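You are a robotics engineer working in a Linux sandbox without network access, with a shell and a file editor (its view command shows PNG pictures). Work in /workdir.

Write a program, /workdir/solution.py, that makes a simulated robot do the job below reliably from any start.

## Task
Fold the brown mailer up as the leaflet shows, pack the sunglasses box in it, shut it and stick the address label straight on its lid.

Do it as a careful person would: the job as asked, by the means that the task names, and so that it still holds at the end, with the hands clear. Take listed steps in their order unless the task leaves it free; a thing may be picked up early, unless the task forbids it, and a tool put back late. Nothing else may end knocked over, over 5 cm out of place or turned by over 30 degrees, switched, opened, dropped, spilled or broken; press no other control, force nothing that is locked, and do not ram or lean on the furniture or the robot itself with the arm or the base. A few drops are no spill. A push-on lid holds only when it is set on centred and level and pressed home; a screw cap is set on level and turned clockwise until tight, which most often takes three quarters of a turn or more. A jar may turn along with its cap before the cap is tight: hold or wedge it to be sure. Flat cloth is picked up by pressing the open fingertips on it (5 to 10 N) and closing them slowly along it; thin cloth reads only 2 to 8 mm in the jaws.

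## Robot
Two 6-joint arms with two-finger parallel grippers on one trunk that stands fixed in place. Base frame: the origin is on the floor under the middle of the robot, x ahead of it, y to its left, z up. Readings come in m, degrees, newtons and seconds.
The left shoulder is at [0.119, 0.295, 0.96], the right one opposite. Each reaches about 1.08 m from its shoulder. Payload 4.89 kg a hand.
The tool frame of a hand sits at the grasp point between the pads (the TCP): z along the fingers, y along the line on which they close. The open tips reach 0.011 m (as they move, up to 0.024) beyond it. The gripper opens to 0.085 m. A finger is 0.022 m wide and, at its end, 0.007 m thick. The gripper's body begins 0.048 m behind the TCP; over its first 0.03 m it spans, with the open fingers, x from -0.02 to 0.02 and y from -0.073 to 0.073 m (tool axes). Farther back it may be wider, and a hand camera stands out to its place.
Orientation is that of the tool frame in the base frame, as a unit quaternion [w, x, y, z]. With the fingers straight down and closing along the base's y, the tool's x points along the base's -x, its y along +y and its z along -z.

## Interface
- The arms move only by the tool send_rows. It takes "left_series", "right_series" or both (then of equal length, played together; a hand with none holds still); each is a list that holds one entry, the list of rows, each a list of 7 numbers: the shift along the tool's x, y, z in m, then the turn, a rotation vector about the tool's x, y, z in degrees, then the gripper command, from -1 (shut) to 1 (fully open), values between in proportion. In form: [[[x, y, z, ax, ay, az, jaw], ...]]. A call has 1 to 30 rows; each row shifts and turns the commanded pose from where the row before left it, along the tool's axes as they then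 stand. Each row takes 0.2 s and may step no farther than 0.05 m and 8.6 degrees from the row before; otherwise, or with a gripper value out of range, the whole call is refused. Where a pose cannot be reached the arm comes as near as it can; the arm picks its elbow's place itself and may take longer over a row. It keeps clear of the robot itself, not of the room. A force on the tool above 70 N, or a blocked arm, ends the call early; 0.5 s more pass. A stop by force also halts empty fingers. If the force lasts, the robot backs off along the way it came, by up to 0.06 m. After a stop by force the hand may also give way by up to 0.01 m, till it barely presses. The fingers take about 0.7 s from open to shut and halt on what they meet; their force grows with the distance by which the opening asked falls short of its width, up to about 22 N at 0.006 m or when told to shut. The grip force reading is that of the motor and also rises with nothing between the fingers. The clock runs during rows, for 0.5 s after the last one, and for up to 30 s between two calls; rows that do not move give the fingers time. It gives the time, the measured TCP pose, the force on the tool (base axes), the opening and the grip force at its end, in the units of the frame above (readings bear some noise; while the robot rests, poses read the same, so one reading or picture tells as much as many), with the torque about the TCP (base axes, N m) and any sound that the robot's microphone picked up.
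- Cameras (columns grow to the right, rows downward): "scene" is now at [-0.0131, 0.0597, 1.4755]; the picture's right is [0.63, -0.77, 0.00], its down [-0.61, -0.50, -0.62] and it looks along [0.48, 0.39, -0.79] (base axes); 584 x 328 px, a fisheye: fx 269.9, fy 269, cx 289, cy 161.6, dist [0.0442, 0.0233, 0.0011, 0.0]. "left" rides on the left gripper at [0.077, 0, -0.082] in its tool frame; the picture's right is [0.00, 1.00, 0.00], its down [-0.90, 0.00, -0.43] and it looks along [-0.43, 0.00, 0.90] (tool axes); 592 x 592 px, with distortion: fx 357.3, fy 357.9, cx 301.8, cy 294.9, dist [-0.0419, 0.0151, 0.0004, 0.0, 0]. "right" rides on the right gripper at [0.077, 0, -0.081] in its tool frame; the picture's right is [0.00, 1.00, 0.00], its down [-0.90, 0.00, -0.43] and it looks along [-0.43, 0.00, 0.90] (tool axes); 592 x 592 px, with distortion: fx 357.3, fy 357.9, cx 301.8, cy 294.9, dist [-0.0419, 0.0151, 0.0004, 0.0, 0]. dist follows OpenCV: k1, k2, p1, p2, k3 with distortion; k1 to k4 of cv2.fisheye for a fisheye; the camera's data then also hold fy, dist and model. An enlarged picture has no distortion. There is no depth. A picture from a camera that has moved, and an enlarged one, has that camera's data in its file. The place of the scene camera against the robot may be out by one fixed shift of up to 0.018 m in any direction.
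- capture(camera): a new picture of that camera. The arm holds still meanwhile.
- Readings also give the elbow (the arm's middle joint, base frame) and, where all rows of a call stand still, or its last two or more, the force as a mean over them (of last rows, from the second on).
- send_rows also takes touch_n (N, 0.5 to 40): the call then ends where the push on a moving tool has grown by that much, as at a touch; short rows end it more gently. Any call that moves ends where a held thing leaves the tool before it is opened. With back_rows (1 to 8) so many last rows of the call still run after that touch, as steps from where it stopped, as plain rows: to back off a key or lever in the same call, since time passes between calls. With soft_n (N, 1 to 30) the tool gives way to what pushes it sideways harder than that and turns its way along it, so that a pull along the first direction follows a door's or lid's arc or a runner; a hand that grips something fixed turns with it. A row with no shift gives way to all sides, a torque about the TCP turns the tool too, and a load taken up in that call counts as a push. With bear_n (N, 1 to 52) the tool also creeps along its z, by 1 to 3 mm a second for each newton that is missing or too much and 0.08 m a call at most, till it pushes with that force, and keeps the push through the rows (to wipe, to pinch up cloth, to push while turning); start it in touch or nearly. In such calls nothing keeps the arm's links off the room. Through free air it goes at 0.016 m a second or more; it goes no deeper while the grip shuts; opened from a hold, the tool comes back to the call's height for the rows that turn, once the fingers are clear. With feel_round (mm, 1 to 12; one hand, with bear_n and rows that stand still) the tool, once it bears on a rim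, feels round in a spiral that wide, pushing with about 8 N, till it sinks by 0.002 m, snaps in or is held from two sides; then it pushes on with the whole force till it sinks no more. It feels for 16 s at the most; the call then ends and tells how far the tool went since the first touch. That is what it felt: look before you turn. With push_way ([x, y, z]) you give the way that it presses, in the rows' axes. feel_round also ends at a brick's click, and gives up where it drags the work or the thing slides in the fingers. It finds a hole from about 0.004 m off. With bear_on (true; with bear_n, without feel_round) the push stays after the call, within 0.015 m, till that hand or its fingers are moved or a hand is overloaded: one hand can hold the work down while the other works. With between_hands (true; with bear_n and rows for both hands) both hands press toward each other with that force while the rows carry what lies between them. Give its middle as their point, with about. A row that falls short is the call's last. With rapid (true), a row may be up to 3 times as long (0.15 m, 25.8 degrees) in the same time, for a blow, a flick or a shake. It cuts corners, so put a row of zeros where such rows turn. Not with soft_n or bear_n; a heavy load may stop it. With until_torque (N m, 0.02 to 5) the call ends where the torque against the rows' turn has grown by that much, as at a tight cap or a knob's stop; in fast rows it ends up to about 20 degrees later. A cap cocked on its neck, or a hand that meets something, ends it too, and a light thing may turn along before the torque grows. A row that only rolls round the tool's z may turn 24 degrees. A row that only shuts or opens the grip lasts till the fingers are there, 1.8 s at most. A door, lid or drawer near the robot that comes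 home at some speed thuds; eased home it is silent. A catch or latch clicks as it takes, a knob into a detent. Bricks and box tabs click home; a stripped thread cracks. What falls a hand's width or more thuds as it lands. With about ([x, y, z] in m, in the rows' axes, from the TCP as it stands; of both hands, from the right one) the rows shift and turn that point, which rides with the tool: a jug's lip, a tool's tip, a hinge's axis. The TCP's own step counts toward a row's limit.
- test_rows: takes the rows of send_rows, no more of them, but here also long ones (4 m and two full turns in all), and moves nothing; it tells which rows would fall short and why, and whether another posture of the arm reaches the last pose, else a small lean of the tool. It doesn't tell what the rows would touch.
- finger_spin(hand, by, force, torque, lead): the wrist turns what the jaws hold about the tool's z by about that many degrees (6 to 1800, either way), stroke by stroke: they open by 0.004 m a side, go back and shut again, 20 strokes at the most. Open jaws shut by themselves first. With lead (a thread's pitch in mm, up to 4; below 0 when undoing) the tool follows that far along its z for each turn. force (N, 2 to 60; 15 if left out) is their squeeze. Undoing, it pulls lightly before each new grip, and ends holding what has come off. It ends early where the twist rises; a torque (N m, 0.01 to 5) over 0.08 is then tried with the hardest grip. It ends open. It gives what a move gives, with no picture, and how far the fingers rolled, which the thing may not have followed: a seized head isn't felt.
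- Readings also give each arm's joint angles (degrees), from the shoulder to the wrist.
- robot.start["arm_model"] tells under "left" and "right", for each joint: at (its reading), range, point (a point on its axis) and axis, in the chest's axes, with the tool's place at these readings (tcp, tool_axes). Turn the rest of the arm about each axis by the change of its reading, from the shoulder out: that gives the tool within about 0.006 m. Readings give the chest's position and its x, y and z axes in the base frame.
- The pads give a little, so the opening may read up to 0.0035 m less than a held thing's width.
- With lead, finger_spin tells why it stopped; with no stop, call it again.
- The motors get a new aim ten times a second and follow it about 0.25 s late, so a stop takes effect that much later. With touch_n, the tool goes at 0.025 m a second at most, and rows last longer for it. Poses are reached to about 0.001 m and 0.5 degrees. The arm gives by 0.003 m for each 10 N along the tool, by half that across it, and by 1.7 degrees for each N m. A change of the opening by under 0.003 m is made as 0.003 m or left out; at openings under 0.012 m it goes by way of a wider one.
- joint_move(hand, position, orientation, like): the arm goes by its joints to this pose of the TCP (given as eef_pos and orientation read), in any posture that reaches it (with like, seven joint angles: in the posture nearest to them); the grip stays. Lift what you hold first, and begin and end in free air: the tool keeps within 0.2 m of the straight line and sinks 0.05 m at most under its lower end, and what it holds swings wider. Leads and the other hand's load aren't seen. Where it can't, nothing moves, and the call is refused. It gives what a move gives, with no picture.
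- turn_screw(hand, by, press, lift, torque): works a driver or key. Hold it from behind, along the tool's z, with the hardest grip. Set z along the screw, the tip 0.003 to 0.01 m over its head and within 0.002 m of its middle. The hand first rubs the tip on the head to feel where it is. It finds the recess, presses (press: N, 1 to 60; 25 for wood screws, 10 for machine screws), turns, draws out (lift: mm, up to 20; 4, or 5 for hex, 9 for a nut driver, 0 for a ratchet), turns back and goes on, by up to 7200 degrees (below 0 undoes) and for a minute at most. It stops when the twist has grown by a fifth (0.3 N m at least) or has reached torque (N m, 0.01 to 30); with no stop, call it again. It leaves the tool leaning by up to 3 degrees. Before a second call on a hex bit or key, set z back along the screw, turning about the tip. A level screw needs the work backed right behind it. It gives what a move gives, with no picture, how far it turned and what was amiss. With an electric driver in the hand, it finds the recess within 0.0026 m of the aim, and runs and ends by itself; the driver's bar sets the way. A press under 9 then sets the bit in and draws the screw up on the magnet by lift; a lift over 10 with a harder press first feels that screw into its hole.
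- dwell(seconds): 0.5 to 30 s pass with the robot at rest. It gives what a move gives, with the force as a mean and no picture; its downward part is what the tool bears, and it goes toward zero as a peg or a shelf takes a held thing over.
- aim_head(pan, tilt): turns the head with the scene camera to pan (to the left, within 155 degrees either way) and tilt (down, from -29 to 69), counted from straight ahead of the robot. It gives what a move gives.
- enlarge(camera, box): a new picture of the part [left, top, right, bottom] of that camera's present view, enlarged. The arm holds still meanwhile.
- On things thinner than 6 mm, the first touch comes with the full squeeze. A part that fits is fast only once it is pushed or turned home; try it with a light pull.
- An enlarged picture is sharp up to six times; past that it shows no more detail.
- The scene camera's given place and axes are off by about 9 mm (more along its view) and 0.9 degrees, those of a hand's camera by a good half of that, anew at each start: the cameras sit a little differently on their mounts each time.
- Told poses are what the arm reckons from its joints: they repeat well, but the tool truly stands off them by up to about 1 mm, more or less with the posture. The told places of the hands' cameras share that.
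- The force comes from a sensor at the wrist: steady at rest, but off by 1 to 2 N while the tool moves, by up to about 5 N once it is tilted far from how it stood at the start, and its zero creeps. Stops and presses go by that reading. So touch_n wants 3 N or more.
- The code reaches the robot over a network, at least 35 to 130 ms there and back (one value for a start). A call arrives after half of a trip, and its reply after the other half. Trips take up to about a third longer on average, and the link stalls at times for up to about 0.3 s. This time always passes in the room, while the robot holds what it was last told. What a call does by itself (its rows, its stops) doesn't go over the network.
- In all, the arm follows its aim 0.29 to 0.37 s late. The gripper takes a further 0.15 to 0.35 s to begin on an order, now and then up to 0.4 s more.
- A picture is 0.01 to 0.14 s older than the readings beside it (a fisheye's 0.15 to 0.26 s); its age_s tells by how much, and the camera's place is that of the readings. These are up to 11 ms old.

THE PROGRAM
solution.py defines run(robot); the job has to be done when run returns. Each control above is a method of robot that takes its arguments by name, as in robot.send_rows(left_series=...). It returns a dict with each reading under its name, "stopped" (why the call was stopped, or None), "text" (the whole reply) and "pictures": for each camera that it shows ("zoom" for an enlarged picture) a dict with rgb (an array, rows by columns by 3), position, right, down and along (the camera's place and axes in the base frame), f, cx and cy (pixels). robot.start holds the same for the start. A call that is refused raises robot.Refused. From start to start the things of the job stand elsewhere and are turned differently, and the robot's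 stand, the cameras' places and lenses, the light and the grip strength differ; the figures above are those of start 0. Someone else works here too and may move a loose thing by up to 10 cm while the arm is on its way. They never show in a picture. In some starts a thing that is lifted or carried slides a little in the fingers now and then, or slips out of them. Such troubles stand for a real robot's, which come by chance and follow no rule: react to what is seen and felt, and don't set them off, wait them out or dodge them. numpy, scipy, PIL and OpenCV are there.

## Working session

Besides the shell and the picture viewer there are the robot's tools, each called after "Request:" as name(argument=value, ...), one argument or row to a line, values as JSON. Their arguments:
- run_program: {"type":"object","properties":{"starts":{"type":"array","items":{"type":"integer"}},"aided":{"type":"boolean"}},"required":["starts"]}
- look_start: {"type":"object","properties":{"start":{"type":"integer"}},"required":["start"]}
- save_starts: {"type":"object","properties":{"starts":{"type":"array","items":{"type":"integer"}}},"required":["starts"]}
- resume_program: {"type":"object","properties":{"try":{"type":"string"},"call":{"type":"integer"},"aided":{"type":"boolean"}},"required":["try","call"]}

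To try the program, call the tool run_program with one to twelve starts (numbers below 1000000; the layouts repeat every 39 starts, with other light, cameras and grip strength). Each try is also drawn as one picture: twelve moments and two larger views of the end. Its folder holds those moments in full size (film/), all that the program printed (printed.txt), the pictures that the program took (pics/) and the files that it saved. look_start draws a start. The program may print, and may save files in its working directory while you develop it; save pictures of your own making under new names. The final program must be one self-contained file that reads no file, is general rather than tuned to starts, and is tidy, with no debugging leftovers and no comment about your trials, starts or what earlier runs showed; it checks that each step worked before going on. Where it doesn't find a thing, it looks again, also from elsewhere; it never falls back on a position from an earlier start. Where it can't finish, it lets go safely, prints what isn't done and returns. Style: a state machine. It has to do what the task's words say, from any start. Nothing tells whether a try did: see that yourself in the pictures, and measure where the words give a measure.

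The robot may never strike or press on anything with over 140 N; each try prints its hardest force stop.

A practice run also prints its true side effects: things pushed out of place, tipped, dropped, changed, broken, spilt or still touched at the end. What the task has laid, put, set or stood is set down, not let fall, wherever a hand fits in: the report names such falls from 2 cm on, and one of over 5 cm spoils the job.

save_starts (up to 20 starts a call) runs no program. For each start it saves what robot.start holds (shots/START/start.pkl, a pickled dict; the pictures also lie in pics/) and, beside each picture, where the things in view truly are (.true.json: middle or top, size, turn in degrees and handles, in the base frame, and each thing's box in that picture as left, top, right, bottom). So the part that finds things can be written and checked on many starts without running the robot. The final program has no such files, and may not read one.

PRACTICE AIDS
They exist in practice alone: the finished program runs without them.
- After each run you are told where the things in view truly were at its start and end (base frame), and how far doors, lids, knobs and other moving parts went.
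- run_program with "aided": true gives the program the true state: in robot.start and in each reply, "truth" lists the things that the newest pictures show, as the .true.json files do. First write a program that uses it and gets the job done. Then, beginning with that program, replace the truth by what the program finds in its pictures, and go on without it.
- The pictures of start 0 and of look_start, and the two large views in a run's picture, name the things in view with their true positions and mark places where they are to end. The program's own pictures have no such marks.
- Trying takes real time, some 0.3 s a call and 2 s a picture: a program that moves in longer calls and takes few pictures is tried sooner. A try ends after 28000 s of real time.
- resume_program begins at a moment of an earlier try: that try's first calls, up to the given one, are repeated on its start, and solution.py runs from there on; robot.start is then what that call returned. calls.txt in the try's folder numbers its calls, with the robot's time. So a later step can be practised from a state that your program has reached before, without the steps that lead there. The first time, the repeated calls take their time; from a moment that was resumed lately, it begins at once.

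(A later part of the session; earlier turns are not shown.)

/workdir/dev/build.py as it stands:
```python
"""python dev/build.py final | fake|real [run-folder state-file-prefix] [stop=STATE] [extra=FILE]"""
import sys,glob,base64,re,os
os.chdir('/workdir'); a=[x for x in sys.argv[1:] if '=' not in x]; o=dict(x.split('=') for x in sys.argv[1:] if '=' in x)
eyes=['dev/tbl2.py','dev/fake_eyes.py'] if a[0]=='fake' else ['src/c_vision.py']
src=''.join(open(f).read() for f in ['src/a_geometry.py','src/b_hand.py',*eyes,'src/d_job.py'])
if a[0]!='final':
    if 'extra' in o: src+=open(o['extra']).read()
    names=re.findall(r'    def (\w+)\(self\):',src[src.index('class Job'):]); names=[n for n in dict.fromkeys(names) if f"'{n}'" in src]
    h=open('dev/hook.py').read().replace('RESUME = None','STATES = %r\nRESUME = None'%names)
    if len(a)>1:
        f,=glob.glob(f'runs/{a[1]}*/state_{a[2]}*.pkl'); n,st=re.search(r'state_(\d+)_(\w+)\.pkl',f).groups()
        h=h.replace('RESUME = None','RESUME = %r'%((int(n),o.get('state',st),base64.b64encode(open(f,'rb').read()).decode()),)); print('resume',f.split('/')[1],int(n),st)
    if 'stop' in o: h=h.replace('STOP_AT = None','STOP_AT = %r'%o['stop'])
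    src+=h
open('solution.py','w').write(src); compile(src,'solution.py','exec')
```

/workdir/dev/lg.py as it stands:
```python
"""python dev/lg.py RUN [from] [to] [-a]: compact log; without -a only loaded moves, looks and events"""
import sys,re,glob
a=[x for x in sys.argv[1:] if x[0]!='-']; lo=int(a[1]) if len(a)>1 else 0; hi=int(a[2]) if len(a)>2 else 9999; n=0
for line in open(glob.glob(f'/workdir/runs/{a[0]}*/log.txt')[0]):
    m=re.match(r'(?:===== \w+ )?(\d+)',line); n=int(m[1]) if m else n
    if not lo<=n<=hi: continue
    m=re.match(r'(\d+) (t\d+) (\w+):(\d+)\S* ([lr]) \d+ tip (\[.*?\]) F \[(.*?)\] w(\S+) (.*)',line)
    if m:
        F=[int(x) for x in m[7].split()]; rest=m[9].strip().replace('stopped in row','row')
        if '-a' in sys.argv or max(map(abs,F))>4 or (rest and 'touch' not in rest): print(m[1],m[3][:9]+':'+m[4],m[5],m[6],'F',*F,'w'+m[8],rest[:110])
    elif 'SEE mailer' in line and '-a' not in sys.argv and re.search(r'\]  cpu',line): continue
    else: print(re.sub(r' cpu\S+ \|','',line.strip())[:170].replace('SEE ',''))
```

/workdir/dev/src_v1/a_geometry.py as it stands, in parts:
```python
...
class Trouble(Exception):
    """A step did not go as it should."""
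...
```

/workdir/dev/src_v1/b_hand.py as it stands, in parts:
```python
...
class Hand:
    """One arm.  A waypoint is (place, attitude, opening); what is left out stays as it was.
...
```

```bash
cd /workdir && python dev/lg.py 075_start3120 357 448 -a | cut -c1-200
```

```text
===== shut 357
358 hover:1101 r [165 -0 175] F -1 1 -1 w0.0 M=[-446 161 1 -52] B=[-441 164 21 129] L=[-92 263 75 -4] tuck=50 fw=90 lwing=91 rwing=91 lid=-0 lwt=86 rwt=85 
361 mailer [-445 161 -52] err 0.5 1.2 0.2  lfe=90
362 hold_down:1117 r [138 -1 127] F 0 1 0 w0.0 bw=90
363 hold_down:1117 r [102 -0 61] F 0 1 0 w0.0 row 21 touch M=[-447 162 1 -51]
364 hold_down:1117 r [101 -0 61] F 1 -4 26 w0.0 
366 mailer [-445 162 -52] err 0.6 1.7 -0.7 
367 shut:1706 l [-1 84 146] F -1 1 2 w0.0 PIN[103 -1 61][2 -4 25]
368 shut:1707 l [-1 -3 123] F 0 3 3 w0.0 PIN[103 -1 61][2 -3 26] lid=44 bw=91
369 shut:1708 l [-1 -4 123] F 0 2 0 w68.9 PIN[103 -1 61][3 -2 26]
370 shut:1711 l [-0 -4 124] F 1 -4 1 w31.9 row 19 (left hand): the held thing left the tool; the commanded pose is now the measured one PIN[103 -1 61][2 
371 shut:1711 l [-0 -4 124] F 0 -5 3 w31.9 PIN[103 -1 61][2 -2 26]
372 shut:1713 l [-0 -20 97] F -1 -5 1 w31.9 PIN[103 -0 60][2 -3 26] B=[-441 166 21 129] tuck=123 lid=66 bw=90
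373 shut:1714 l [0 -19 97] F 0 1 1 w56.0 PIN[103 -0 60][2 -3 26] M=[-446 162 1 -51] tuck=105 lid=65 bw=91
374 shut:1715 l [0 -26 68] F 0 -1 3 w56.0 PIN[103 -0 60][2 -3 25] tuck=93 fw=89 lid=86
375 shut:1716 l [0 -24 60] F 1 2 10 w57.1 PIN[103 -0 60][2 -2 26] tuck=88 lid=91
376 shut:1717 l [0 -25 195] F 0 0 0 w55.7 PIN[103 -0 60][2 -2 26]
377 shut:1718 r [149 -1 135] F -1 0 -1 w0.0 
378 stand_off:1126 r [430 -282 471] F 1 0 -1 w85.1 
381 mailer [-445 161 -52] err 1.8 0.3 -0.5 
===== peel_label 381
```

```bash
cd /workdir && cat > dev/x_slip.py <<'E'

_move = Hand.move
def _once(self, *a, **k):
    if k.get('grip') == 4 and not getattr(self.rig, 'slipped', 0):
        self.rig.slipped = 1
        raise Trouble('rehearsed slip')
    return _move(self, *a, **k)
Hand.move = _once
E
python dev/build.py real 064_start3120 357_shut extra=dev/x_slip.py stop=peel_label
```

```text
resume 064_start3120 357 shut
```

Request:
resume_program(
  try="064_start3120",
  call=357,
  aided=true,
)

```text
start 3120: the program ran to its end; ended at 762 s after 47 calls; force stops 0; side effects: none; picture: runs/076_start3120/film.png
truly, at the start (base frame, m): brown mailer middle [0.581, 0.401, 0.741], turned -97.0 degrees; sunglasses box middle [0.827, 0.114, 0.758], turned -112.0 degrees; brown mailer inside top [0.585, 0.401, 0.743], turned -97.0 degrees; address label middle [0.967, 0.177, 0.815], turned -49.0 degrees; brow pad middle [0.389, 0.52, 0.754], turned -45.0 degrees; brown mailer front wall middle [0.492, 0.413, 0.741], turned to 0.0 degrees (shut 90.0, open 0.0); ear grip middle [0.438, 0.57, 0.764], turned -45.0 degrees; brown mailer left front ear middle [0.508, 0.533, 0.741], turned to -0.0 degrees (shut 90.0, open 0.0); brown mailer right front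 ear middle [0.478, 0.292, 0.741], turned to -0.0 degrees (shut 90.0, open 0.0); side shield middle [0.49, 0.622, 0.772], turned -45.0 degrees; brow pad middle [0.328, 0.581, 0.754], turned -45.0 degrees; ear grip middle [0.378, 0.631, 0.764], turned -45.0 degrees; brown mailer left outer wall middle [0.598, 0.53, 0.741], turned to -0.0 degrees (shut 90.0, open 0.0); left sport temple middle [0.543, 0.682, 0.816], turned -45.0 degrees; brown mailer right outer wall middle [0.565, 0.273, 0.741], turned to -0.0 degrees (shut 90.0, open 0.0); side shield middle [0.43, 0.683, 0.772], turned -45.0 degrees
truly, at the end (base frame, m): brown mailer middle [0.633, 0.358, 0.741], turned -96.0 degrees; sunglasses box middle [0.641, 0.356, 0.761], turned 84.0 degrees; address label middle [0.967, 0.177, 0.815], turned -49.0 degrees; brown mailer lid middle [0.633, 0.358, 0.802], turned to 91.1 degrees (shut 90.0, open 0.0); brown mailer front wall middle [0.574, 0.364, 0.773], turned to 89.2 degrees (shut 90.0, open 0.0); brown mailer tuck flap middle [0.577, 0.364, 0.772], turned to 88.5 degrees (shut 90.0, open 0.0); brown mailer right wall top middle [0.623, 0.263, 0.805], turned to 84.7 degrees (shut 90.0, open 0.0); brown mailer left wall top middle [0.644, 0.452, 0.805], turned to 85.9 degrees (shut 90.0, open 0.0); brown mailer right lid wing middle [0.624, 0.272, 0.779], turned to 91.0 degrees (shut 90.0, open 0.0); brown mailer left lid wing middle [0.643, 0.444, 0.779], turned to 90.6 degrees (shut 90.0, open 0.0); brown mailer right front ear middle [0.59, 0.267, 0.772], turned to 89.6 degrees (shut 90.0, open 0.0); brown mailer right inner wall middle [0.623, 0.267, 0.774], turned to 94.6 degrees (shut 90.0, open 0.0); brown mailer left inner wall middle [0.643, 0.449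, 0.774], turned to 93.4 degrees (shut 90.0, open 0.0); brown mailer back wall middle [0.691, 0.351, 0.773], turned to 91.2 degrees (shut 90.0, open 0.0); brown mailer right outer wall middle [0.622, 0.26, 0.773], turned to 89.6 degrees (shut 90.0, open 0.0); brown mailer left outer wall middle [0.644, 0.456, 0.773], turned to 89.6 degrees (shut 90.0, open 0.0)
truly, parts that move: brown mailer front wall turns from 90 (shut) to 0 (open) degrees: 0 at the start, 0 to 90.2 on the way, 89.2 at the end; brown mailer left front ear turns from 90 (shut) to 0 (open) degrees: -0 at the start, -0 to 89.5 on the way, 89.5 at the end; brown mailer right front ear turns from 90 (shut) to 0 (open) degrees: -0 at the start, -0 to 90 on the way, 89.6 at the end; brown mailer left outer wall turns from 90 (shut) to 0 (open) degrees: -0 at the start, -0 to 89.6 on the way, 89.6 at the end; brown mailer right outer wall turns from 90 (shut) to 0 (open) degrees: -0 at the start, -0 to 90.4 on the way, 89.6 at the end; brown mailer tuck flap turns from 90 (shut) to 0 (open) degrees: 49.8 at the start, 49.6 to 121 on the way, 88.5 at the end; brown mailer left lid wing turns from 90 (shut) to 0 (open) degrees: 90.8 at the start, 90.6 to 90.8 on the way, 90.6 at the end; brown mailer right lid wing turns from 90 (shut) to 0 (open) degrees: 91 at the start, 91 to 91 on the way, 91 at the end
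357 shut; TROUBLE rehearsed slip
shut: rehearsed slip
369 recover; 377 face_front; 377 square_wings; 380 shut; 404 peel_label;
```

```bash
cd /workdir && python dev/lg.py 076_start3120 368 448 -a | cut -c1-160; (time python dev/dry2.py 2 8 11 22 31 35 4 17 2>&1 | tail -40) 2>&1 | cut -c1-200
```

```text
368 shut:1707 l [-1 -3 122] F 0 2 3 w0.0 PIN[102 0 61][2 -3 26] lid=45 bw=91
369 shut:1708 l [-1 -4 122] F 1 2 2 w69.2 PIN[102 0 61][2 -2 26]
TROUBLE shut rehearsed slip
===== recover 369
370 free_hand:1023 r [178 -0 186] F -1 1 -1 w0.0 M=[-448 160 1 -51] B=[-442 164 21 129] lid=43
371 free_hand:1022 l [-0 -35 137] F -1 1 1 w83.2 M=[-449 159 1 -51] B=[-442 163 21 129] tuck=52 lid=39
372 free_hand:1023 l [0 -19 200] F 0 0 0 w82.9 M=[-455 154 1 -51] B=[-449 158 21 129] tuck=50 lid=24
373 stand_off:1126 r [431 -281 471] F 1 0 -2 w85.1 
374 sight:1132 l [1 -89 447] F 1 0 -1 w83.2 
377 mailer [-454 154 -52] err 1.1 1.1 -0.5 lid7 tuck54
===== face_front 377
===== square_wings 377
380 mailer [-454 154 -52] err 0.8 1.0 -0.5 l-wing91 r-wing92
===== shut 380
381 hover:1101 r [166 0 170] F -1 0 -1 w0.0 
384 mailer [-454 155 -51] err 0.7 1.3 -0.5 
385 hold_down:1117 r [138 -0 123] F 0 0 0 w0.0 
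386 hold_down:1117 r [103 1 61] F -1 0 0 w0.0 row 21 touch M=[-456 155 1 -51] B=[-449 159 21 129]
387 hold_down:1117 r [103 1 60] F 0 -4 25 w0.0 
389 mailer [-455 155 -51] err 0.9 1.0 -0.5 
390 shut:1706 l [1 83 146] F 0 1 0 w0.0 PIN[104 1 60][2 -3 25]
391 shut:1707 l [-0 -3 124] F -1 3 4 w0.0 PIN[104 1 60][2 -2 25] lid=44
392 shut:1708 l [1 -3 123] F 0 2 1 w70.0 PIN[104 1 60][2 -2 25]
393 shut:1711 l [1 -5 125] F 1 -3 1 w31.6 row 19 (left hand): the held thing left the tool; the commanded pose is now the measured one PIN[104 1 60][1 -
394 shut:1711 l [-0 -4 123] F 0 -5 2 w31.6 PIN[104 1 60][2 -2 25] tuck=121 bw=90
395 shut:1713 l [0 -21 97] F 1 -7 2 w32.5 PIN[104 1 60][1 -2 25] lid=67
396 shut:1714 l [-0 -20 97] F 2 0 0 w55.7 PIN[104 1 60][1 -2 25] tuck=104 lid=66 bw=91
397 shut:1715 l [-0 -26 67] F -1 -1 2 w55.7 PIN[104 1 60][1 -2 25] tuck=93 fw=89 lid=87
398 shut:1716 l [-0 -24 60] F 0 2 11 w57.1 PIN[104 1 60][1 -2 25] tuck=88 lid=91
399 shut:1717 l [0 -25 194] F 1 -1 -1 w55.2 PIN[104 1 60][1 -2 25]
400 shut:1718 r [151 1 136] F -1 1 -1 w0.0 
401 stand_off:1126 r [429 -274 471] F 0 0 -1 w85.1 
404 mailer [-454 154 -52] err 2.0 1.0 -0.5 
===== peel_label 404
fold_ears:557 r arms 14(17,22)
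fold_ears:559 l slab 34(31,2)
fold_ears:559 r arms 27(17,22)
fold_ears:560 l slab 28(31,2)
fold_ears:560 r arms 22(17,22+); reach 6(17)
fold_ears:561 r arms 28(17)
raise_side:576 l slab 15(31,2+)
raise_side:576 r slab 28(22)
raise_side:577 l slab 29(31,2)
roll_side:598 l slab 21(31,2)
roll_side:599 l slab 26(31,2); arms 19(31,4+)
roll_side:599 r arms 19(22,35+); reach 4(17)
roll_side:603 l arms 24(4,8+)
roll_side:603 r arms 24(22,35+); reach 6(17)
roll_side:624 r reach 5(17)
crease_tuck:644 l link/rwing 4(8,2+); w1 7(31)
crease_tuck:644 r link/lwing 4(35,17+)
crease_tuck:645 l w1 8(31)
fold_wing:672 l link/lid -1(2,4+); pad/lid 1(31,4+)
fold_wing:672 r link/lid -1(11,22+); pad/lid 1(11,22+)
fold_wing:673 l link/lid -1(2,4+); pad/lid 1(31,4+)
fold_wing:673 r pad/lid 1(11,17+); link/lid -1(11,17+)
face_front:698 r link/lwing -2(8,2+)
face_front:698 l link/rwing -2(22,35+)
pick_box:730 l feeder 10(17)
pack:764 r link/tuck -5(4,8+)
pack:764 l link/tuck -5(11,17+)
pack:765 r link/tuck -4(31,4+); arm/card 8(31,4+); link/lid 1(31,4+); link/fw -2(31,2+)
pack:765 l link/tuck -4(22,11+); arm/card 8(22,17+); link/lid 1(22,11+); link/fw -2(35,17+)
pack:769 r link/lid -2(31,4+); arm/card 8(31,4+)
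pack:769 l link/lid -2(11,22+); arm/card 8(22,17+)
pack:770 r link/fw -0(31,2+); arm/card 9(31,4+); link/lid 4(31,4+); pad/fw 1(8,2+)
pack:770 l link/fw -0(17,35+); arm/card 9(22,35+); link/lid 4(22,17+); pad/fw 1(17,11+)
square_wings:788 r pad/lwing -1(2,8+); pad/rwing -1(8,2+)
square_wings:788 l pad/lwing -1(11,22+); pad/rwing -1(17,22+)
shut:813 l reach 4(11)
stick_label:921 l pad/lid 1(22,17+)
stick_label:921 r pad/lid 1(31,4)
stick_label:924 r pad/lid 0(4,2+)
stick_label:924 l pad/lid -1(17,22+)

real	0m54.299s
user	0m53.966s
sys	0m0.375s
```

```bash
cd /workdir; sed -n 1,25p dev/dry2.py | cut -c1-200; python dev/dry2.py $(seq 0 38) 2>&1 | grep -E "fold_ears|shut|Trace|Error" | cut -c1-220
```

```text
"""offline dry run of src/: python dev/dry2.py [layouts]"""
import sys,os,pickle,numpy as np
sys.path.insert(0,'/workdir/dev'); import card; from dry import body,dbox; from kin import Arm; from layouts import tb,truth
from scipy.spatial.transform import Rotation as Rot
from scipy.spatial.distance import cdist
W='/workdir/'
g={}
for f in ('src/a_geometry.py','src/b_hand.py','src/c_vision.py','src/d_job.py'): exec(compile(open(W+f).read(),f,'exec'),g)
Frame=g['Frame']; block=g['block']; import cv2
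class Eyes:
    def __init__(s,rig): s.rig=rig; s.T={t['name']:Frame(np.array(t['centre'])*1000,t['yaw']) for t in rig.readings['truth'] if 'yaw' in t and 'centre' in t}
    def around(s,*a,**k): return []
    def find_blank(s): return s.T['brown mailer']
    def calibrate(s,v,f): return f
    def bench(s,v,f): return s.rig.robot.T.moved(747,-166)
    def find_box(s,*a): return s.rig.robot.job.box or s.T['sunglasses box']
    def find_feeder(s,*a): return s.T['address label']
    def mailer(s,f,folds,d=(),*a): return f,{**folds,**({k:85 for k in d} if ('wing',1) in d and ('wing',-1) in d else {})}
    def box(s,f): return f
    feeder=box
    def posed(s,name,kind,solids,place,axes,*a,**k): return place,axes
    def shows(s,*a): return 1
class FreeMap(g['FreeMap']):
    def __init__(F,bench,views,known):
        F.bench=bench; T=bench.moved(-747,166); c=np.zeros((200,240),np.uint8)
hold_down:223<shut r pad/row -2(26,9+)
hold_down:223<shut l pad/low -2(23,28+)
fold_ears:557 r arms 14(17,32+)
fold_ears:559 r arms 27(17,32+)
fold_ears:559 l slab 34(31,2+)
fold_ears:560 r arms 22(17,32+); reach 6(32,17)
fold_ears:560 l slab 28(31,2+)
fold_ears:561 r arms 28(17,32+)
shut:813 l reach 4(11)
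```

```bash
cd /workdir && python dev/build.py final && cp solution.py dev/final_v2.py && rm -rf dev/src_v2 && cp -r src dev/src_v2 && md5sum solution.py && diff dev/final_v1.py solution.py; awk 'length>126' solution.py | wc -l; python -m pyflakes solution.py 2>&1 | head
```

```text
695c5f22a9d53472b0bcef549f8aee51  solution.py
1435a1436
>         """Sweep the ears in; the finger rises on the back one, so that its corner stays off the side flap."""
1443c1444,1445
<         for name, end, pose in (('back ear', 1, back_pose), ('front ear', -1, sided(side, 265, 26, 195))):
---
>         for name, end, pose, heights in (('back ear', 1, back_pose, (22, 44, 30)),
>                                          ('front ear', -1, sided(side, 265, 26, 195), (33, 33, 33))):
1445c1447,1448
<                 return pushing(np.array([side * 95, end * 59, 33]), side * U, -end * V, 42, arc(*angles, step=14), pose)
---
>                 return [pushing(np.array([side * 95, end * 59, np.interp(angle, (25, 100, 145), heights)]),
>                                 side * U, -end * V, 42, [angle], pose)[0] for angle in arc(*angles, step=14)]
1499c1502
<         for force in (18, 24, 30):
---
>         for force in (25, 30, 35):
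1585a1589
>                 self.station = self.mailer
1699c1703,1704
<         self.hold_down(helper, np.array([side * 103, 0, WALL_TOP - 5]), sided(side, 180, 30, 180), force=15)
---
>         ajar, bend = (48, 124) if self.folds['lid'] < 35 else (54, 136)
>         self.hold_down(helper, np.array([side * 101.5, 0, WALL_TOP - 4]), sided(side, 180, 30, 180), force=26)
1702,1703c1707,1709
<         hand.move(*[on_lid(lid, np.interp(lid, (0, 48), (30, 45))) for lid in arc(-12, 48, step=5)], step=8, wait=0.4)
<         if helper.force[2] < 7:
---
>         hand.move(*[on_lid(lid, np.interp(lid, (0, 48), (30, 45))) for lid in arc(-12, ajar, step=5)], step=8, wait=0.4)
>         hand.move(on_lid(ajar, 45, astride(ajar, 40, 42)[2]), astride(ajar, 40, 42), grip=15)
>         if helper.tip[2] < WALL_TOP - 16:
1705,1706c1711
<         hand.move(on_lid(48, 45, astride(48, 40, 42)[2]), astride(48, 40, 42), grip=15)
<         hand.move(*[astride(48, tuck, np.interp(tuck, (70, 100), (42, 32))) for tuck in arc(40, 116, step=6)],
---
>         hand.move(*[astride(ajar, tuck, np.interp(tuck, (70, 100), (42, 32))) for tuck in arc(40, bend, step=6)],
1708,1709c1713,1714
<         hand.move(*[astride(lid, 116, 32) for lid in arc(48, 69, step=3)], wait=0.4)
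<         hand.move((*astride(69, 116, 32)[:2], 55), on_lid(69, 0, 55), grip=6, turn=6, wait=0.2)
---
>         hand.move(*[astride(lid, bend, 32) for lid in arc(ajar, 69, step=3)], wait=0.4)
>         hand.move(astride(69, 100, 32), on_lid(69, 0, 55), grip=6, turn=6, wait=0.2)
0
python3.13: No module named pyflakes
```

Request:
run_program(
  starts=[20282,23834,27386,31796,35231,40733,46312,50683,55017,61105,67619,73745],
)

```text
start 20282: the program ran to its end; ended at 786 s after 406 calls; force stops 0; side effects: none; picture: runs/077_start20282/film.png
truly, at the start (base frame, m): brown mailer middle [0.529, -0.215, 0.741], turned -86.0 degrees; sunglasses box middle [0.608, -0.525, 0.758], turned -19.0 degrees; brown mailer inside top [0.533, -0.215, 0.743], turned -86.0 degrees; address label middle [0.771, -0.518, 0.815], turned -73.0 degrees; brown mailer left front ear middle [0.433, -0.1, 0.741], turned to -0.0 degrees (shut 90.0, open 0.0); brown mailer left outer wall middle [0.521, -0.085, 0.741], turned to -0.0 degrees (shut 90.0, open 0.0); brown mailer left wall top middle [0.519, -0.05, 0.741], turned to 0.0 degrees (shut 90.0, open 0.0); brown mailer left inner wall middle [0.517, -0.016, 0.741], turned to 0.0 degrees (shut 90.0, open 0.0); brown mailer front wall middle [0.439, -0.221, 0.741], turned to -0.0 degrees (shut 90.0, open 0.0); brown mailer left back ear middle [0.611, -0.089, 0.741], turned to 0.0 degrees (shut 90.0, open 0.0); brow pad middle [0.543, 0.093, 0.754], turned -90.0 degrees; brown mailer back wall middle [0.62, -0.209, 0.741], turned to -0.0 degrees (shut 90.0, open 0.0); brown mailer right front ear middle [0.448, -0.341, 0.741], turned to -0.0 degrees (shut 90.0, open 0.0); ear grip middle [0.613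, 0.093, 0.764], turned -90.0 degrees; brown mailer right inner wall middle [0.542, -0.414, 0.741], turned to 0.0 degrees (shut 90.0, open 0.0); brown mailer right wall top middle [0.539, -0.38, 0.741], turned to 0.0 degrees (shut 90.0, open 0.0)
truly, at the end (base frame, m): brown mailer middle [0.612, -0.204, 0.741], turned -68.0 degrees; brown mailer inside top [0.615, -0.203, 0.743], turned -68.0 degrees; address label middle [0.617, -0.218, 0.804], turned -68.0 degrees; brown mailer lid middle [0.612, -0.204, 0.802], turned to 91.5 degrees (shut 90.0, open 0.0); brown mailer right wall top middle [0.648, -0.292, 0.804], turned to 92.8 degrees (shut 90.0, open 0.0); brown mailer front wall middle [0.557, -0.227, 0.773], turned to 89.4 degrees (shut 90.0, open 0.0); brown mailer left wall top middle [0.576, -0.116, 0.804], turned to 92.7 degrees (shut 90.0, open 0.0); brown mailer tuck flap middle [0.56, -0.225, 0.772], turned to 88.1 degrees (shut 90.0, open 0.0); brown mailer right lid wing middle [0.645, -0.283, 0.779], turned to 92.4 degrees (shut 90.0, open 0.0); brown mailer right front ear middle [0.617, -0.305, 0.772], turned to 89.5 degrees (shut 90.0, open 0.0); brown mailer right inner wall middle [0.646, -0.289, 0.773], turned to 86.6 degrees (shut 90.0, open 0.0); brown mailer right outer wall middle [0.649, -0.295, 0.773], turned to 89.6 degrees (shut 90.0, open 0.0); brown mailer left lid wing middle [0.58, -0.124, 0.779], turned to 92.8 degrees (shut 90.0, open 0.0); brown mailer left front ear middle [0.545, -0.129, 0.772], turned to 89.7 degrees (shut 90.0, open 0.0); brown mailer back wall middle [0.666, -0.182, 0.773], turned to 90.8 degrees (shut 90.0, open 0.0); brown mailer left inner wall middle [0.577, -0.12, 0.773], turned to 86.7 degrees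 (shut 90.0, open 0.0)
truly, parts that move: brown mailer left front ear turns from 90 (shut) to 0 (open) degrees: -0 at the start, -2.5 to 162.4 on the way, 89.7 at the end; brown mailer left outer wall turns from 90 (shut) to 0 (open) degrees: -0 at the start, -0 to 90.5 on the way, 89.6 at the end; brown mailer left wall top turns from 90 (shut) to 0 (open) degrees: 0 at the start, -0.3 to 98.5 on the way, 92.7 at the end; brown mailer left inner wall turns from 90 (shut) to 0 (open) degrees: 0 at the start, 0 to 110.6 on the way, 86.7 at the end; brown mailer front wall turns from 90 (shut) to 0 (open) degrees: -0 at the start, -1.3 to 135.7 on the way, 89.4 at the end; brown mailer left back ear turns from 90 (shut) to 0 (open) degrees: 0 at the start, -72.9 to 155.9 on the way, 89.5 at the end; brown mailer back wall turns from 90 (shut) to 0 (open) degrees: -0 at the start, -0.6 to 160.7 on the way, 90.8 at the end; brown mailer right front ear turns from 90 (shut) to 0 (open) degrees: -0 at the start, -2.5 to 160.6 on the way, 89.5 at the end
The label lies 0.1 degrees from straight.
The mailer is folded, packed, shut and labelled.

start 23834: the program ran to its end; ended at 829 s after 433 calls; force stops 0; side effects: none; picture: runs/077_start23834/film.png
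truly, at the start (base frame, m): brown mailer middle [0.68, 0.354, 0.741], turned -67.0 degrees; sunglasses box middle [0.941, 0.113, 0.758], turned -26.0 degrees; brown mailer inside top [0.684, 0.356, 0.743], turned -67.0 degrees; address label middle [0.99, 0.264, 0.815], turned -74.0 degrees; ear grip middle [0.474, 0.535, 0.764], turned -45.0 degrees; side shield middle [0.526, 0.587, 0.772], turned -45.0 degrees; brow pad middle [0.424, 0.485, 0.754], turned -45.0 degrees; left sport temple middle [0.578, 0.647, 0.816], turned -45.0 degrees; brown mailer left front ear middle [0.55, 0.43, 0.741], turned to -0.0 degrees (shut 90.0, open 0.0); ear grip middle [0.413, 0.595, 0.764], turned -45.0 degrees; brown mailer left inner wall middle [0.601, 0.537, 0.741], turned to 0.0 degrees (shut 90.0, open 0.0); brown mailer left wall top middle [0.615, 0.506, 0.741], turned to 0.0 degrees (shut 90.0, open 0.0); brown mailer left outer wall middle [0.628, 0.474, 0.741], turned to -0.0 degrees (shut 90.0, open 0.0); side shield middle [0.465, 0.647, 0.772], turned -45.0 degrees; brow pad middle [0.363, 0.546, 0.754], turned -45.0 degrees; right sport temple middle [0.525, 0.699, 0.816], turned -45.0 degrees
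truly, at the end (base frame, m): brown mailer middle [0.685, 0.323, 0.741], turned -99.0 degrees; sunglasses box middle [0.692, 0.321, 0.761], turned 81.0 degrees; address label middle [0.685, 0.308, 0.804], turned -98.0 degrees; brown mailer lid middle [0.685, 0.323, 0.802], turned to 91.5 degrees (shut 90.0, open 0.0); brown mailer right wall top middle [0.67, 0.229, 0.804], turned to 92.7 degrees (shut 90.0, open 0.0); brown mailer left wall top middle [0.699, 0.417, 0.804], turned to 92.5 degrees (shut 90.0, open 0.0); brown mailer front wall middle [0.626, 0.332, 0.773], turned to 89.4 degrees (shut 90.0, open 0.0); brown mailer tuck flap middle [0.629, 0.331, 0.772], turned to 88.1 degrees (shut 90.0, open 0.0); brown mailer right lid wing middle [0.672, 0.237, 0.779], turned to 91.8 degrees (shut 90.0, open 0.0); brown mailer right front ear middle [0.637, 0.234, 0.772], turned to 89.5 degrees (shut 90.0, open 0.0); brown mailer right inner wall middle [0.671, 0.232, 0.773], turned to 86.7 degrees (shut 90.0, open 0.0); brown mailer left lid wing middle [0.699, 0.408, 0.779], turned to 91.9 degrees (shut 90.0, open 0.0); brown mailer right outer wall middle [0.669, 0.225, 0.773], turned to 89.6 degrees (shut 90.0, open 0.0); brown mailer left front ear middle [0.667, 0.422, 0.772], turned to 89.5 degrees (shut 90.0, open 0.0); brown mailer back wall middle [0.743, 0.314, 0.773], turned to 90.8 degrees (shut 90.0, open 0.0); brown mailer left inner wall middle [0.699, 0.413, 0.773], turned to 86.8 degrees (shut 90.0, open 0.0)
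truly, parts that move: brown mailer left front ear turns from 90 (shut) to 0 (open) degrees: -0 at the start, -1.1 to 160.3 on the way, 89.5 at the end; brown mailer left inner wall turns from 90 (shut) to 0 (open) degrees: 0 at the start, 0 to 110.9 on the way, 86.8 at the end; brown mailer left wall top turns from 90 (shut) to 0 (open) degrees: 0 at the start, 0 to 98.9 on the way, 92.5 at the end; brown mailer left outer wall turns from 90 (shut) to 0 (open) degrees: -0 at the start, -0 to 90.4 on the way, 89.6 at the end; brown mailer back wall turns from 90 (shut) to 0 (open) degrees: -0 at the start, -0.7 to 160.6 on the way, 90.8 at the end; brown mailer front wall turns from 90 (shut) to 0 (open) degrees: 0 at the start, -1.2 to 134.8 on the way, 89.4 at the end; brown mailer left back ear turns from 90 (shut) to 0 (open) degrees: 0 at the start, -72.6 to 159.2 on the way, 89.5 at the end; brown mailer right outer wall turns from 90 (shut) to 0 (open) degrees: -0 at the start, -0.1 to 90.4 on the way, 89.6 at the end
The label lies 0.9 degrees from straight.
The mailer is folded, packed, shut and labelled.

start 27386: the program ran to its end; ended at 765 s after 429 calls; force stops 0; side effects: none; picture: runs/077_start27386/film.png
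truly, at the start (base frame, m): brown mailer middle [0.677, -0.15, 0.741], turned -100.0 degrees; sunglasses box middle [0.575, -0.432, 0.758], turned -67.0 degrees; brown mailer inside top [0.681, -0.151, 0.743], turned -100.0 degrees; address label middle [0.787, -0.449, 0.815], turned -65.0 degrees; brown mailer left front ear middle [0.61, -0.016, 0.741], turned to -0.0 degrees (shut 90.0, open 0.0); brown mailer front wall middle [0.588, -0.135, 0.741], turned to 0.0 degrees (shut 90.0, open 0.0); brown mailer left outer wall middle [0.699, -0.022, 0.741], turned to -0.0 degrees (shut 90.0, open 0.0); brow pad middle [0.593, 0.143, 0.754], turned -90.0 degrees; brown mailer left wall top middle [0.705, 0.013, 0.741], turned to 0.0 degrees (shut 90.0, open 0.0); ear grip middle [0.663, 0.143, 0.764], turned -90.0 degrees; brown mailer left inner wall middle [0.711, 0.046, 0.741], turned to 0.0 degrees (shut 90.0, open 0.0); brown mailer left back ear middle [0.786, -0.046, 0.741], turned to 0.0 degrees (shut 90.0, open 0.0); brow pad middle [0.593, 0.229, 0.754], turned -90.0 degrees; brown mailer right front ear middle [0.569, -0.254, 0.741], turned to -0.0 degrees (shut 90.0, open 0.0); ear grip middle [0.663, 0.229, 0.764], turned -90.0 degrees; left sport temple middle [0.816, 0.149, 0.816], turned -90.0 degrees
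truly, at the end (base frame, m): brown mailer middle [0.656, -0.157, 0.741], turned -65.0 degrees; sunglasses box middle [0.664, -0.152, 0.761], turned -65.0 degrees; brown mailer inside top [0.66, -0.155, 0.743], turned -65.0 degrees; address label middle [0.662, -0.172, 0.804], turned -65.0 degrees; brown mailer lid middle [0.657, -0.156, 0.802], turned to 91.5 degrees (shut 90.0, open 0.0); brown mailer right wall top middle [0.697, -0.243, 0.804], turned to 91.1 degrees (shut 90.0, open 0.0); brown mailer left wall top middle [0.616, -0.07, 0.805], turned to 88.9 degrees (shut 90.0, open 0.0); brown mailer front wall middle [0.603, -0.182, 0.773], turned to 89.5 degrees (shut 90.0, open 0.0); brown mailer tuck flap middle [0.605, -0.18, 0.772], turned to 88.1 degrees (shut 90.0, open 0.0); brown mailer right lid wing middle [0.694, -0.234, 0.779], turned to 92.0 degrees (shut 90.0, open 0.0); brown mailer right front ear middle [0.667, -0.257, 0.772], turned to 89.5 degrees (shut 90.0, open 0.0); brown mailer right inner wall middle [0.695, -0.239, 0.773], turned to 88.3 degrees (shut 90.0, open 0.0); brown mailer right outer wall middle [0.698, -0.246, 0.773], turned to 89.6 degrees (shut 90.0, open 0.0); brown mailer left lid wing middle [0.62, -0.078, 0.779], turned to 90.7 degrees (shut 90.0, open 0.0); brown mailer left front ear middle [0.586, -0.084, 0.772], turned to 89.5 degrees (shut 90.0, open 0.0); brown mailer back wall middle [0.709, -0.132, 0.773], turned to 90.8 degrees (shut 90.0, open 0.0)
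truly, parts that move: brown mailer left front ear turns from 90 (shut) to 0 (open) degrees: -0 at the start, -0 to 159.5 on the way, 89.5 at the end; brown mailer front wall turns from 90 (shut) to 0 (open) degrees: 0 at the start, -1.2 to 133.7 on the way, 89.5 at the end; brown mailer left outer wall turns from 90 (shut) to 0 (open) degrees: -0 at the start, -0 to 90.4 on the way, 89.6 at the end; brown mailer left wall top turns from 90 (shut) to 0 (open) degrees: 0 at the start, -0.3 to 98.1 on the way, 88.9 at the end; brown mailer left inner wall turns from 90 (shut) to 0 (open) degrees: 0 at the start, 0 to 110.2 on the way, 90.4 at the end; brown mailer left back ear turns from 90 (shut) to 0 (open) degrees: 0 at the start, -72.7 to 156.9 on the way, 89.5 at the end; brown mailer right front ear turns from 90 (shut) to 0 (open) degrees: -0 at the start, -0 to 160 on the way, 89.5 at the end; brown mailer right inner wall turns from 90 (shut) to 0 (open) degrees: 0 at the start, 0 to 110.3 on the way, 88.3 at the end
The label lies 0.4 degrees from straight.
The mailer is folded, packed, shut and labelled.

start 31796: the program ran to its end; ended at 766 s after 410 calls; force stops 0; side effects: none; picture: runs/077_start31796/film.png
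truly, at the start (base frame, m): brown mailer middle [0.731, 0.36, 0.741], turned -45.0 degrees; sunglasses box middle [0.926, 0.102, 0.758], turned 112.0 degrees; brown mailer inside top [0.734, 0.363, 0.743], turned -45.0 degrees; address label middle [0.996, 0.279, 0.815], turned -23.0 degrees; brow pad middle [0.46, 0.52, 0.754], turned -45.0 degrees; ear grip middle [0.509, 0.57, 0.764], turned -45.0 degrees; brown mailer left front ear middle [0.583, 0.383, 0.741], turned to -0.0 degrees (shut 90.0, open 0.0); brown mailer left inner wall middle [0.591, 0.501, 0.741], turned to 0.0 degrees (shut 90.0, open 0.0); brow pad middle [0.399, 0.581, 0.754], turned -45.0 degrees; brown mailer left wall top middle [0.615, 0.477, 0.741], turned to 0.0 degrees (shut 90.0, open 0.0); brown mailer left outer wall middle [0.64, 0.452, 0.741], turned to -0.0 degrees (shut 90.0, open 0.0); ear grip middle [0.448, 0.631, 0.764], turned -45.0 degrees; side shield middle [0.561, 0.622, 0.772], turned -45.0 degrees; brown mailer front wall middle [0.667, 0.296, 0.741], turned to 0.0 degrees (shut 90.0, open 0.0); side shield middle [0.5, 0.683, 0.772], turned -45.0 degrees; left sport temple middle [0.613, 0.682, 0.816], turned -45.0 degrees
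truly, at the end (base frame, m): brown mailer middle [0.721, 0.357, 0.741], turned -95.0 degrees; sunglasses box middle [0.727, 0.353, 0.761], turned -96.0 degrees; brown mailer inside top [0.725, 0.356, 0.743], turned -95.0 degrees; address label middle [0.722, 0.341, 0.804], turned -96.0 degrees; brown mailer lid middle [0.722, 0.356, 0.802], turned to 91.5 degrees (shut 90.0, open 0.0); brown mailer right wall top middle [0.712, 0.262, 0.805], turned to 90.4 degrees (shut 90.0, open 0.0); brown mailer front wall middle [0.662, 0.362, 0.773], turned to 89.4 degrees (shut 90.0, open 0.0); brown mailer left wall top middle [0.73, 0.451, 0.804], turned to 90.9 degrees (shut 90.0, open 0.0); brown mailer tuck flap middle [0.665, 0.362, 0.772], turned to 88.1 degrees (shut 90.0, open 0.0); brown mailer right lid wing middle [0.714, 0.271, 0.779], turned to 91.9 degrees (shut 90.0, open 0.0); brown mailer right front ear middle [0.679, 0.265, 0.772], turned to 89.5 degrees (shut 90.0, open 0.0); brown mailer right inner wall middle [0.713, 0.266, 0.773], turned to 88.9 degrees (shut 90.0, open 0.0); brown mailer right outer wall middle [0.712, 0.258, 0.773], turned to 89.6 degrees (shut 90.0, open 0.0); brown mailer left lid wing middle [0.73, 0.442, 0.779], turned to 92.0 degrees (shut 90.0, open 0.0); brown mailer back wall middle [0.779, 0.351, 0.773], turned to 90.8 degrees (shut 90.0, open 0.0); brown mailer left front ear middle [0.697, 0.454, 0.772], turned to 89.5 degrees (shut 90.0, open 0.0)
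truly, parts that move: brown mailer left front ear turns from 90 (shut) to 0 (open) degrees: -0 at the start, -0.2 to 158.1 on the way, 89.5 at the end; brown mailer left inner wall turns from 90 (shut) to 0 (open) degrees: 0 at the start, 0 to 109.4 on the way, 88.4 at the end; brown mailer left wall top turns from 90 (shut) to 0 (open) degrees: 0 at the start, 0 to 98.9 on the way, 90.9 at the end; brown mailer left outer wall turns from 90 (shut) to 0 (open) degrees: -0 at the start, -0 to 90.4 on the way, 89.6 at the end; brown mailer front wall turns from 90 (shut) to 0 (open) degrees: 0 at the start, -1.2 to 134.2 on the way, 89.4 at the end; brown mailer back wall turns from 90 (shut) to 0 (open) degrees: -0 at the start, -0.6 to 161 on the way, 90.8 at the end; brown mailer left back ear turns from 90 (shut) to 0 (open) degrees: 0 at the start, -73.7 to 158.1 on the way, 89.5 at the end; brown mailer lid turns from 90 (shut) to 0 (open) degrees: -0 at the start, -0.9 to 91.5 on the way, 91.5 at the end
The label lies 0.4 degrees from straight.
The mailer is folded, packed, shut and labelled.

start 35231: the program ran to its end; ended at 761 s after 420 calls; force stops 0; side effects: none; picture: runs/077_start35231/film.png
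truly, at the start (base frame, m): brown mailer middle [0.688, 0.315, 0.741], turned -30.0 degrees; sunglasses box middle [0.939, 0.017, 0.758], turned -143.0 degrees; brown mailer inside top [0.69, 0.319, 0.743], turned -30.0 degrees; address label middle [0.973, 0.25, 0.815], turned -67.0 degrees; brown mailer left back ear middle [0.627, 0.453, 0.741], turned to 0.0 degrees (shut 90.0, open 0.0); brown mailer left outer wall middle [0.575, 0.379, 0.741], turned to -0.0 degrees (shut 90.0, open 0.0); brown mailer left wall top middle [0.545, 0.397, 0.741], turned to 0.0 degrees (shut 90.0, open 0.0); left sport temple middle [0.578, 0.647, 0.816], turned -45.0 degrees; brown mailer left inner wall middle [0.515, 0.413, 0.741], turned to 0.0 degrees (shut 90.0, open 0.0); brown mailer back wall middle [0.733, 0.394, 0.741], turned to -0.0 degrees (shut 90.0, open 0.0); brown mailer left lid wing middle [0.681, 0.526, 0.741], turned to 0.0 degrees (shut 90.0, open 0.0); side shield middle [0.526, 0.587, 0.772], turned -45.0 degrees; ear grip middle [0.474, 0.535, 0.764], turned -45.0 degrees; brown mailer left front ear middle [0.539, 0.297, 0.741], turned to -0.0 degrees (shut 90.0, open 0.0); brown mailer lid middle [0.777, 0.471, 0.741], turned to -0.0 degrees (shut 90.0, open 0.0); brow pad middle [0.424, 0.485, 0.754], turned -45.0 degrees
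truly, at the end (base frame, m): brown mailer middle [0.684, 0.32, 0.741], turned -100.0 degrees; sunglasses box middle [0.692, 0.316, 0.761], turned -100.0 degrees; brown mailer inside top [0.688, 0.319, 0.743], turned -100.0 degrees; address label middle [0.683, 0.306, 0.804], turned -100.0 degrees; brown mailer lid middle [0.685, 0.32, 0.802], turned to 91.5 degrees (shut 90.0, open 0.0); brown mailer right wall top middle [0.668, 0.226, 0.804], turned to 91.6 degrees (shut 90.0, open 0.0); brown mailer left wall top middle [0.701, 0.413, 0.804], turned to 91.8 degrees (shut 90.0, open 0.0); brown mailer front wall middle [0.626, 0.33, 0.773], turned to 89.5 degrees (shut 90.0, open 0.0); brown mailer tuck flap middle [0.629, 0.329, 0.772], turned to 88.1 degrees (shut 90.0, open 0.0); brown mailer right lid wing middle [0.671, 0.234, 0.779], turned to 91.6 degrees (shut 90.0, open 0.0); brown mailer right front ear middle [0.636, 0.232, 0.772], turned to 89.5 degrees (shut 90.0, open 0.0); brown mailer right inner wall middle [0.669, 0.23, 0.773], turned to 87.7 degrees (shut 90.0, open 0.0); brown mailer right outer wall middle [0.667, 0.223, 0.773], turned to 89.6 degrees (shut 90.0, open 0.0); brown mailer left lid wing middle [0.7, 0.405, 0.779], turned to 91.4 degrees (shut 90.0, open 0.0); brown mailer left front ear middle [0.668, 0.419, 0.772], turned to 89.5 degrees (shut 90.0, open 0.0); brown mailer back wall middle [0.742, 0.31, 0.773], turned to 90.8 degrees (shut 90.0, open 0.0)
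truly, parts that move: brown mailer left back ear turns from 90 (shut) to 0 (open) degrees: 0 at the start, -73.3 to 158.3 on the way, 89.5 at the end; brown mailer left outer wall turns from 90 (shut) to 0 (open) degrees: -0 at the start, -0 to 90.4 on the way, 89.6 at the end; brown mailer left wall top turns from 90 (shut) to 0 (open) degrees: 0 at the start, 0 to 98.9 on the way, 91.8 at the end; brown mailer left inner wall turns from 90 (shut) to 0 (open) degrees: 0 at the start, 0 to 110.2 on the way, 87.6 at the end; brown mailer back wall turns from 90 (shut) to 0 (open) degrees: -0 at the start, -0.6 to 160.8 on the way, 90.8 at the end; brown mailer left lid wing turns from 90 (shut) to 0 (open) degrees: 0 at the start, 0 to 155.8 on the way, 91.4 at the end; brown mailer left front ear turns from 90 (shut) to 0 (open) degrees: -0 at the start, -1.1 to 160.1 on the way, 89.5 at the end; brown mailer lid turns from 90 (shut) to 0 (open) degrees: -0 at the start, -1 to 91.5 on the way, 91.5 at the end
The label lies 0.2 degrees from straight.
The mailer is folded, packed, shut and labelled.

start 40733: the program ran to its end; ended at 889 s after 508 calls; force stops 0; side effects: none; picture: runs/077_start40733/film.png
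truly, at the start (base frame, m): brown mailer middle [0.748, 0.467, 0.741], turned 18.0 degrees; sunglasses box middle [0.774, 0.187, 0.758], turned -34.0 degrees; brown mailer inside top [0.747, 0.47, 0.743], turned 18.0 degrees; address label middle [0.897, 0.263, 0.815], turned -70.0 degrees; brow pad middle [0.389, 0.591, 0.754], turned -45.0 degrees; ear grip middle [0.438, 0.641, 0.764], turned -45.0 degrees; side shield middle [0.49, 0.693, 0.772], turned -45.0 degrees; brown mailer left inner wall middle [0.559, 0.405, 0.741], turned to 0.0 degrees (shut 90.0, open 0.0); brow pad middle [0.328, 0.652, 0.754], turned -45.0 degrees; brown mailer left back ear middle [0.605, 0.514, 0.741], turned to 0.0 degrees (shut 90.0, open 0.0); ear grip middle [0.378, 0.701, 0.764], turned -45.0 degrees; brown mailer left wall top middle [0.591, 0.416, 0.741], turned to 0.0 degrees (shut 90.0, open 0.0); brown mailer left lid wing middle [0.588, 0.604, 0.741], turned to 0.0 degrees (shut 90.0, open 0.0); left sport temple middle [0.543, 0.753, 0.816], turned -45.0 degrees; brown mailer left outer wall middle [0.624, 0.427, 0.741], turned to -0.0 degrees (shut 90.0, open 0.0); side shield middle [0.43, 0.753, 0.772], turned -45.0 degrees
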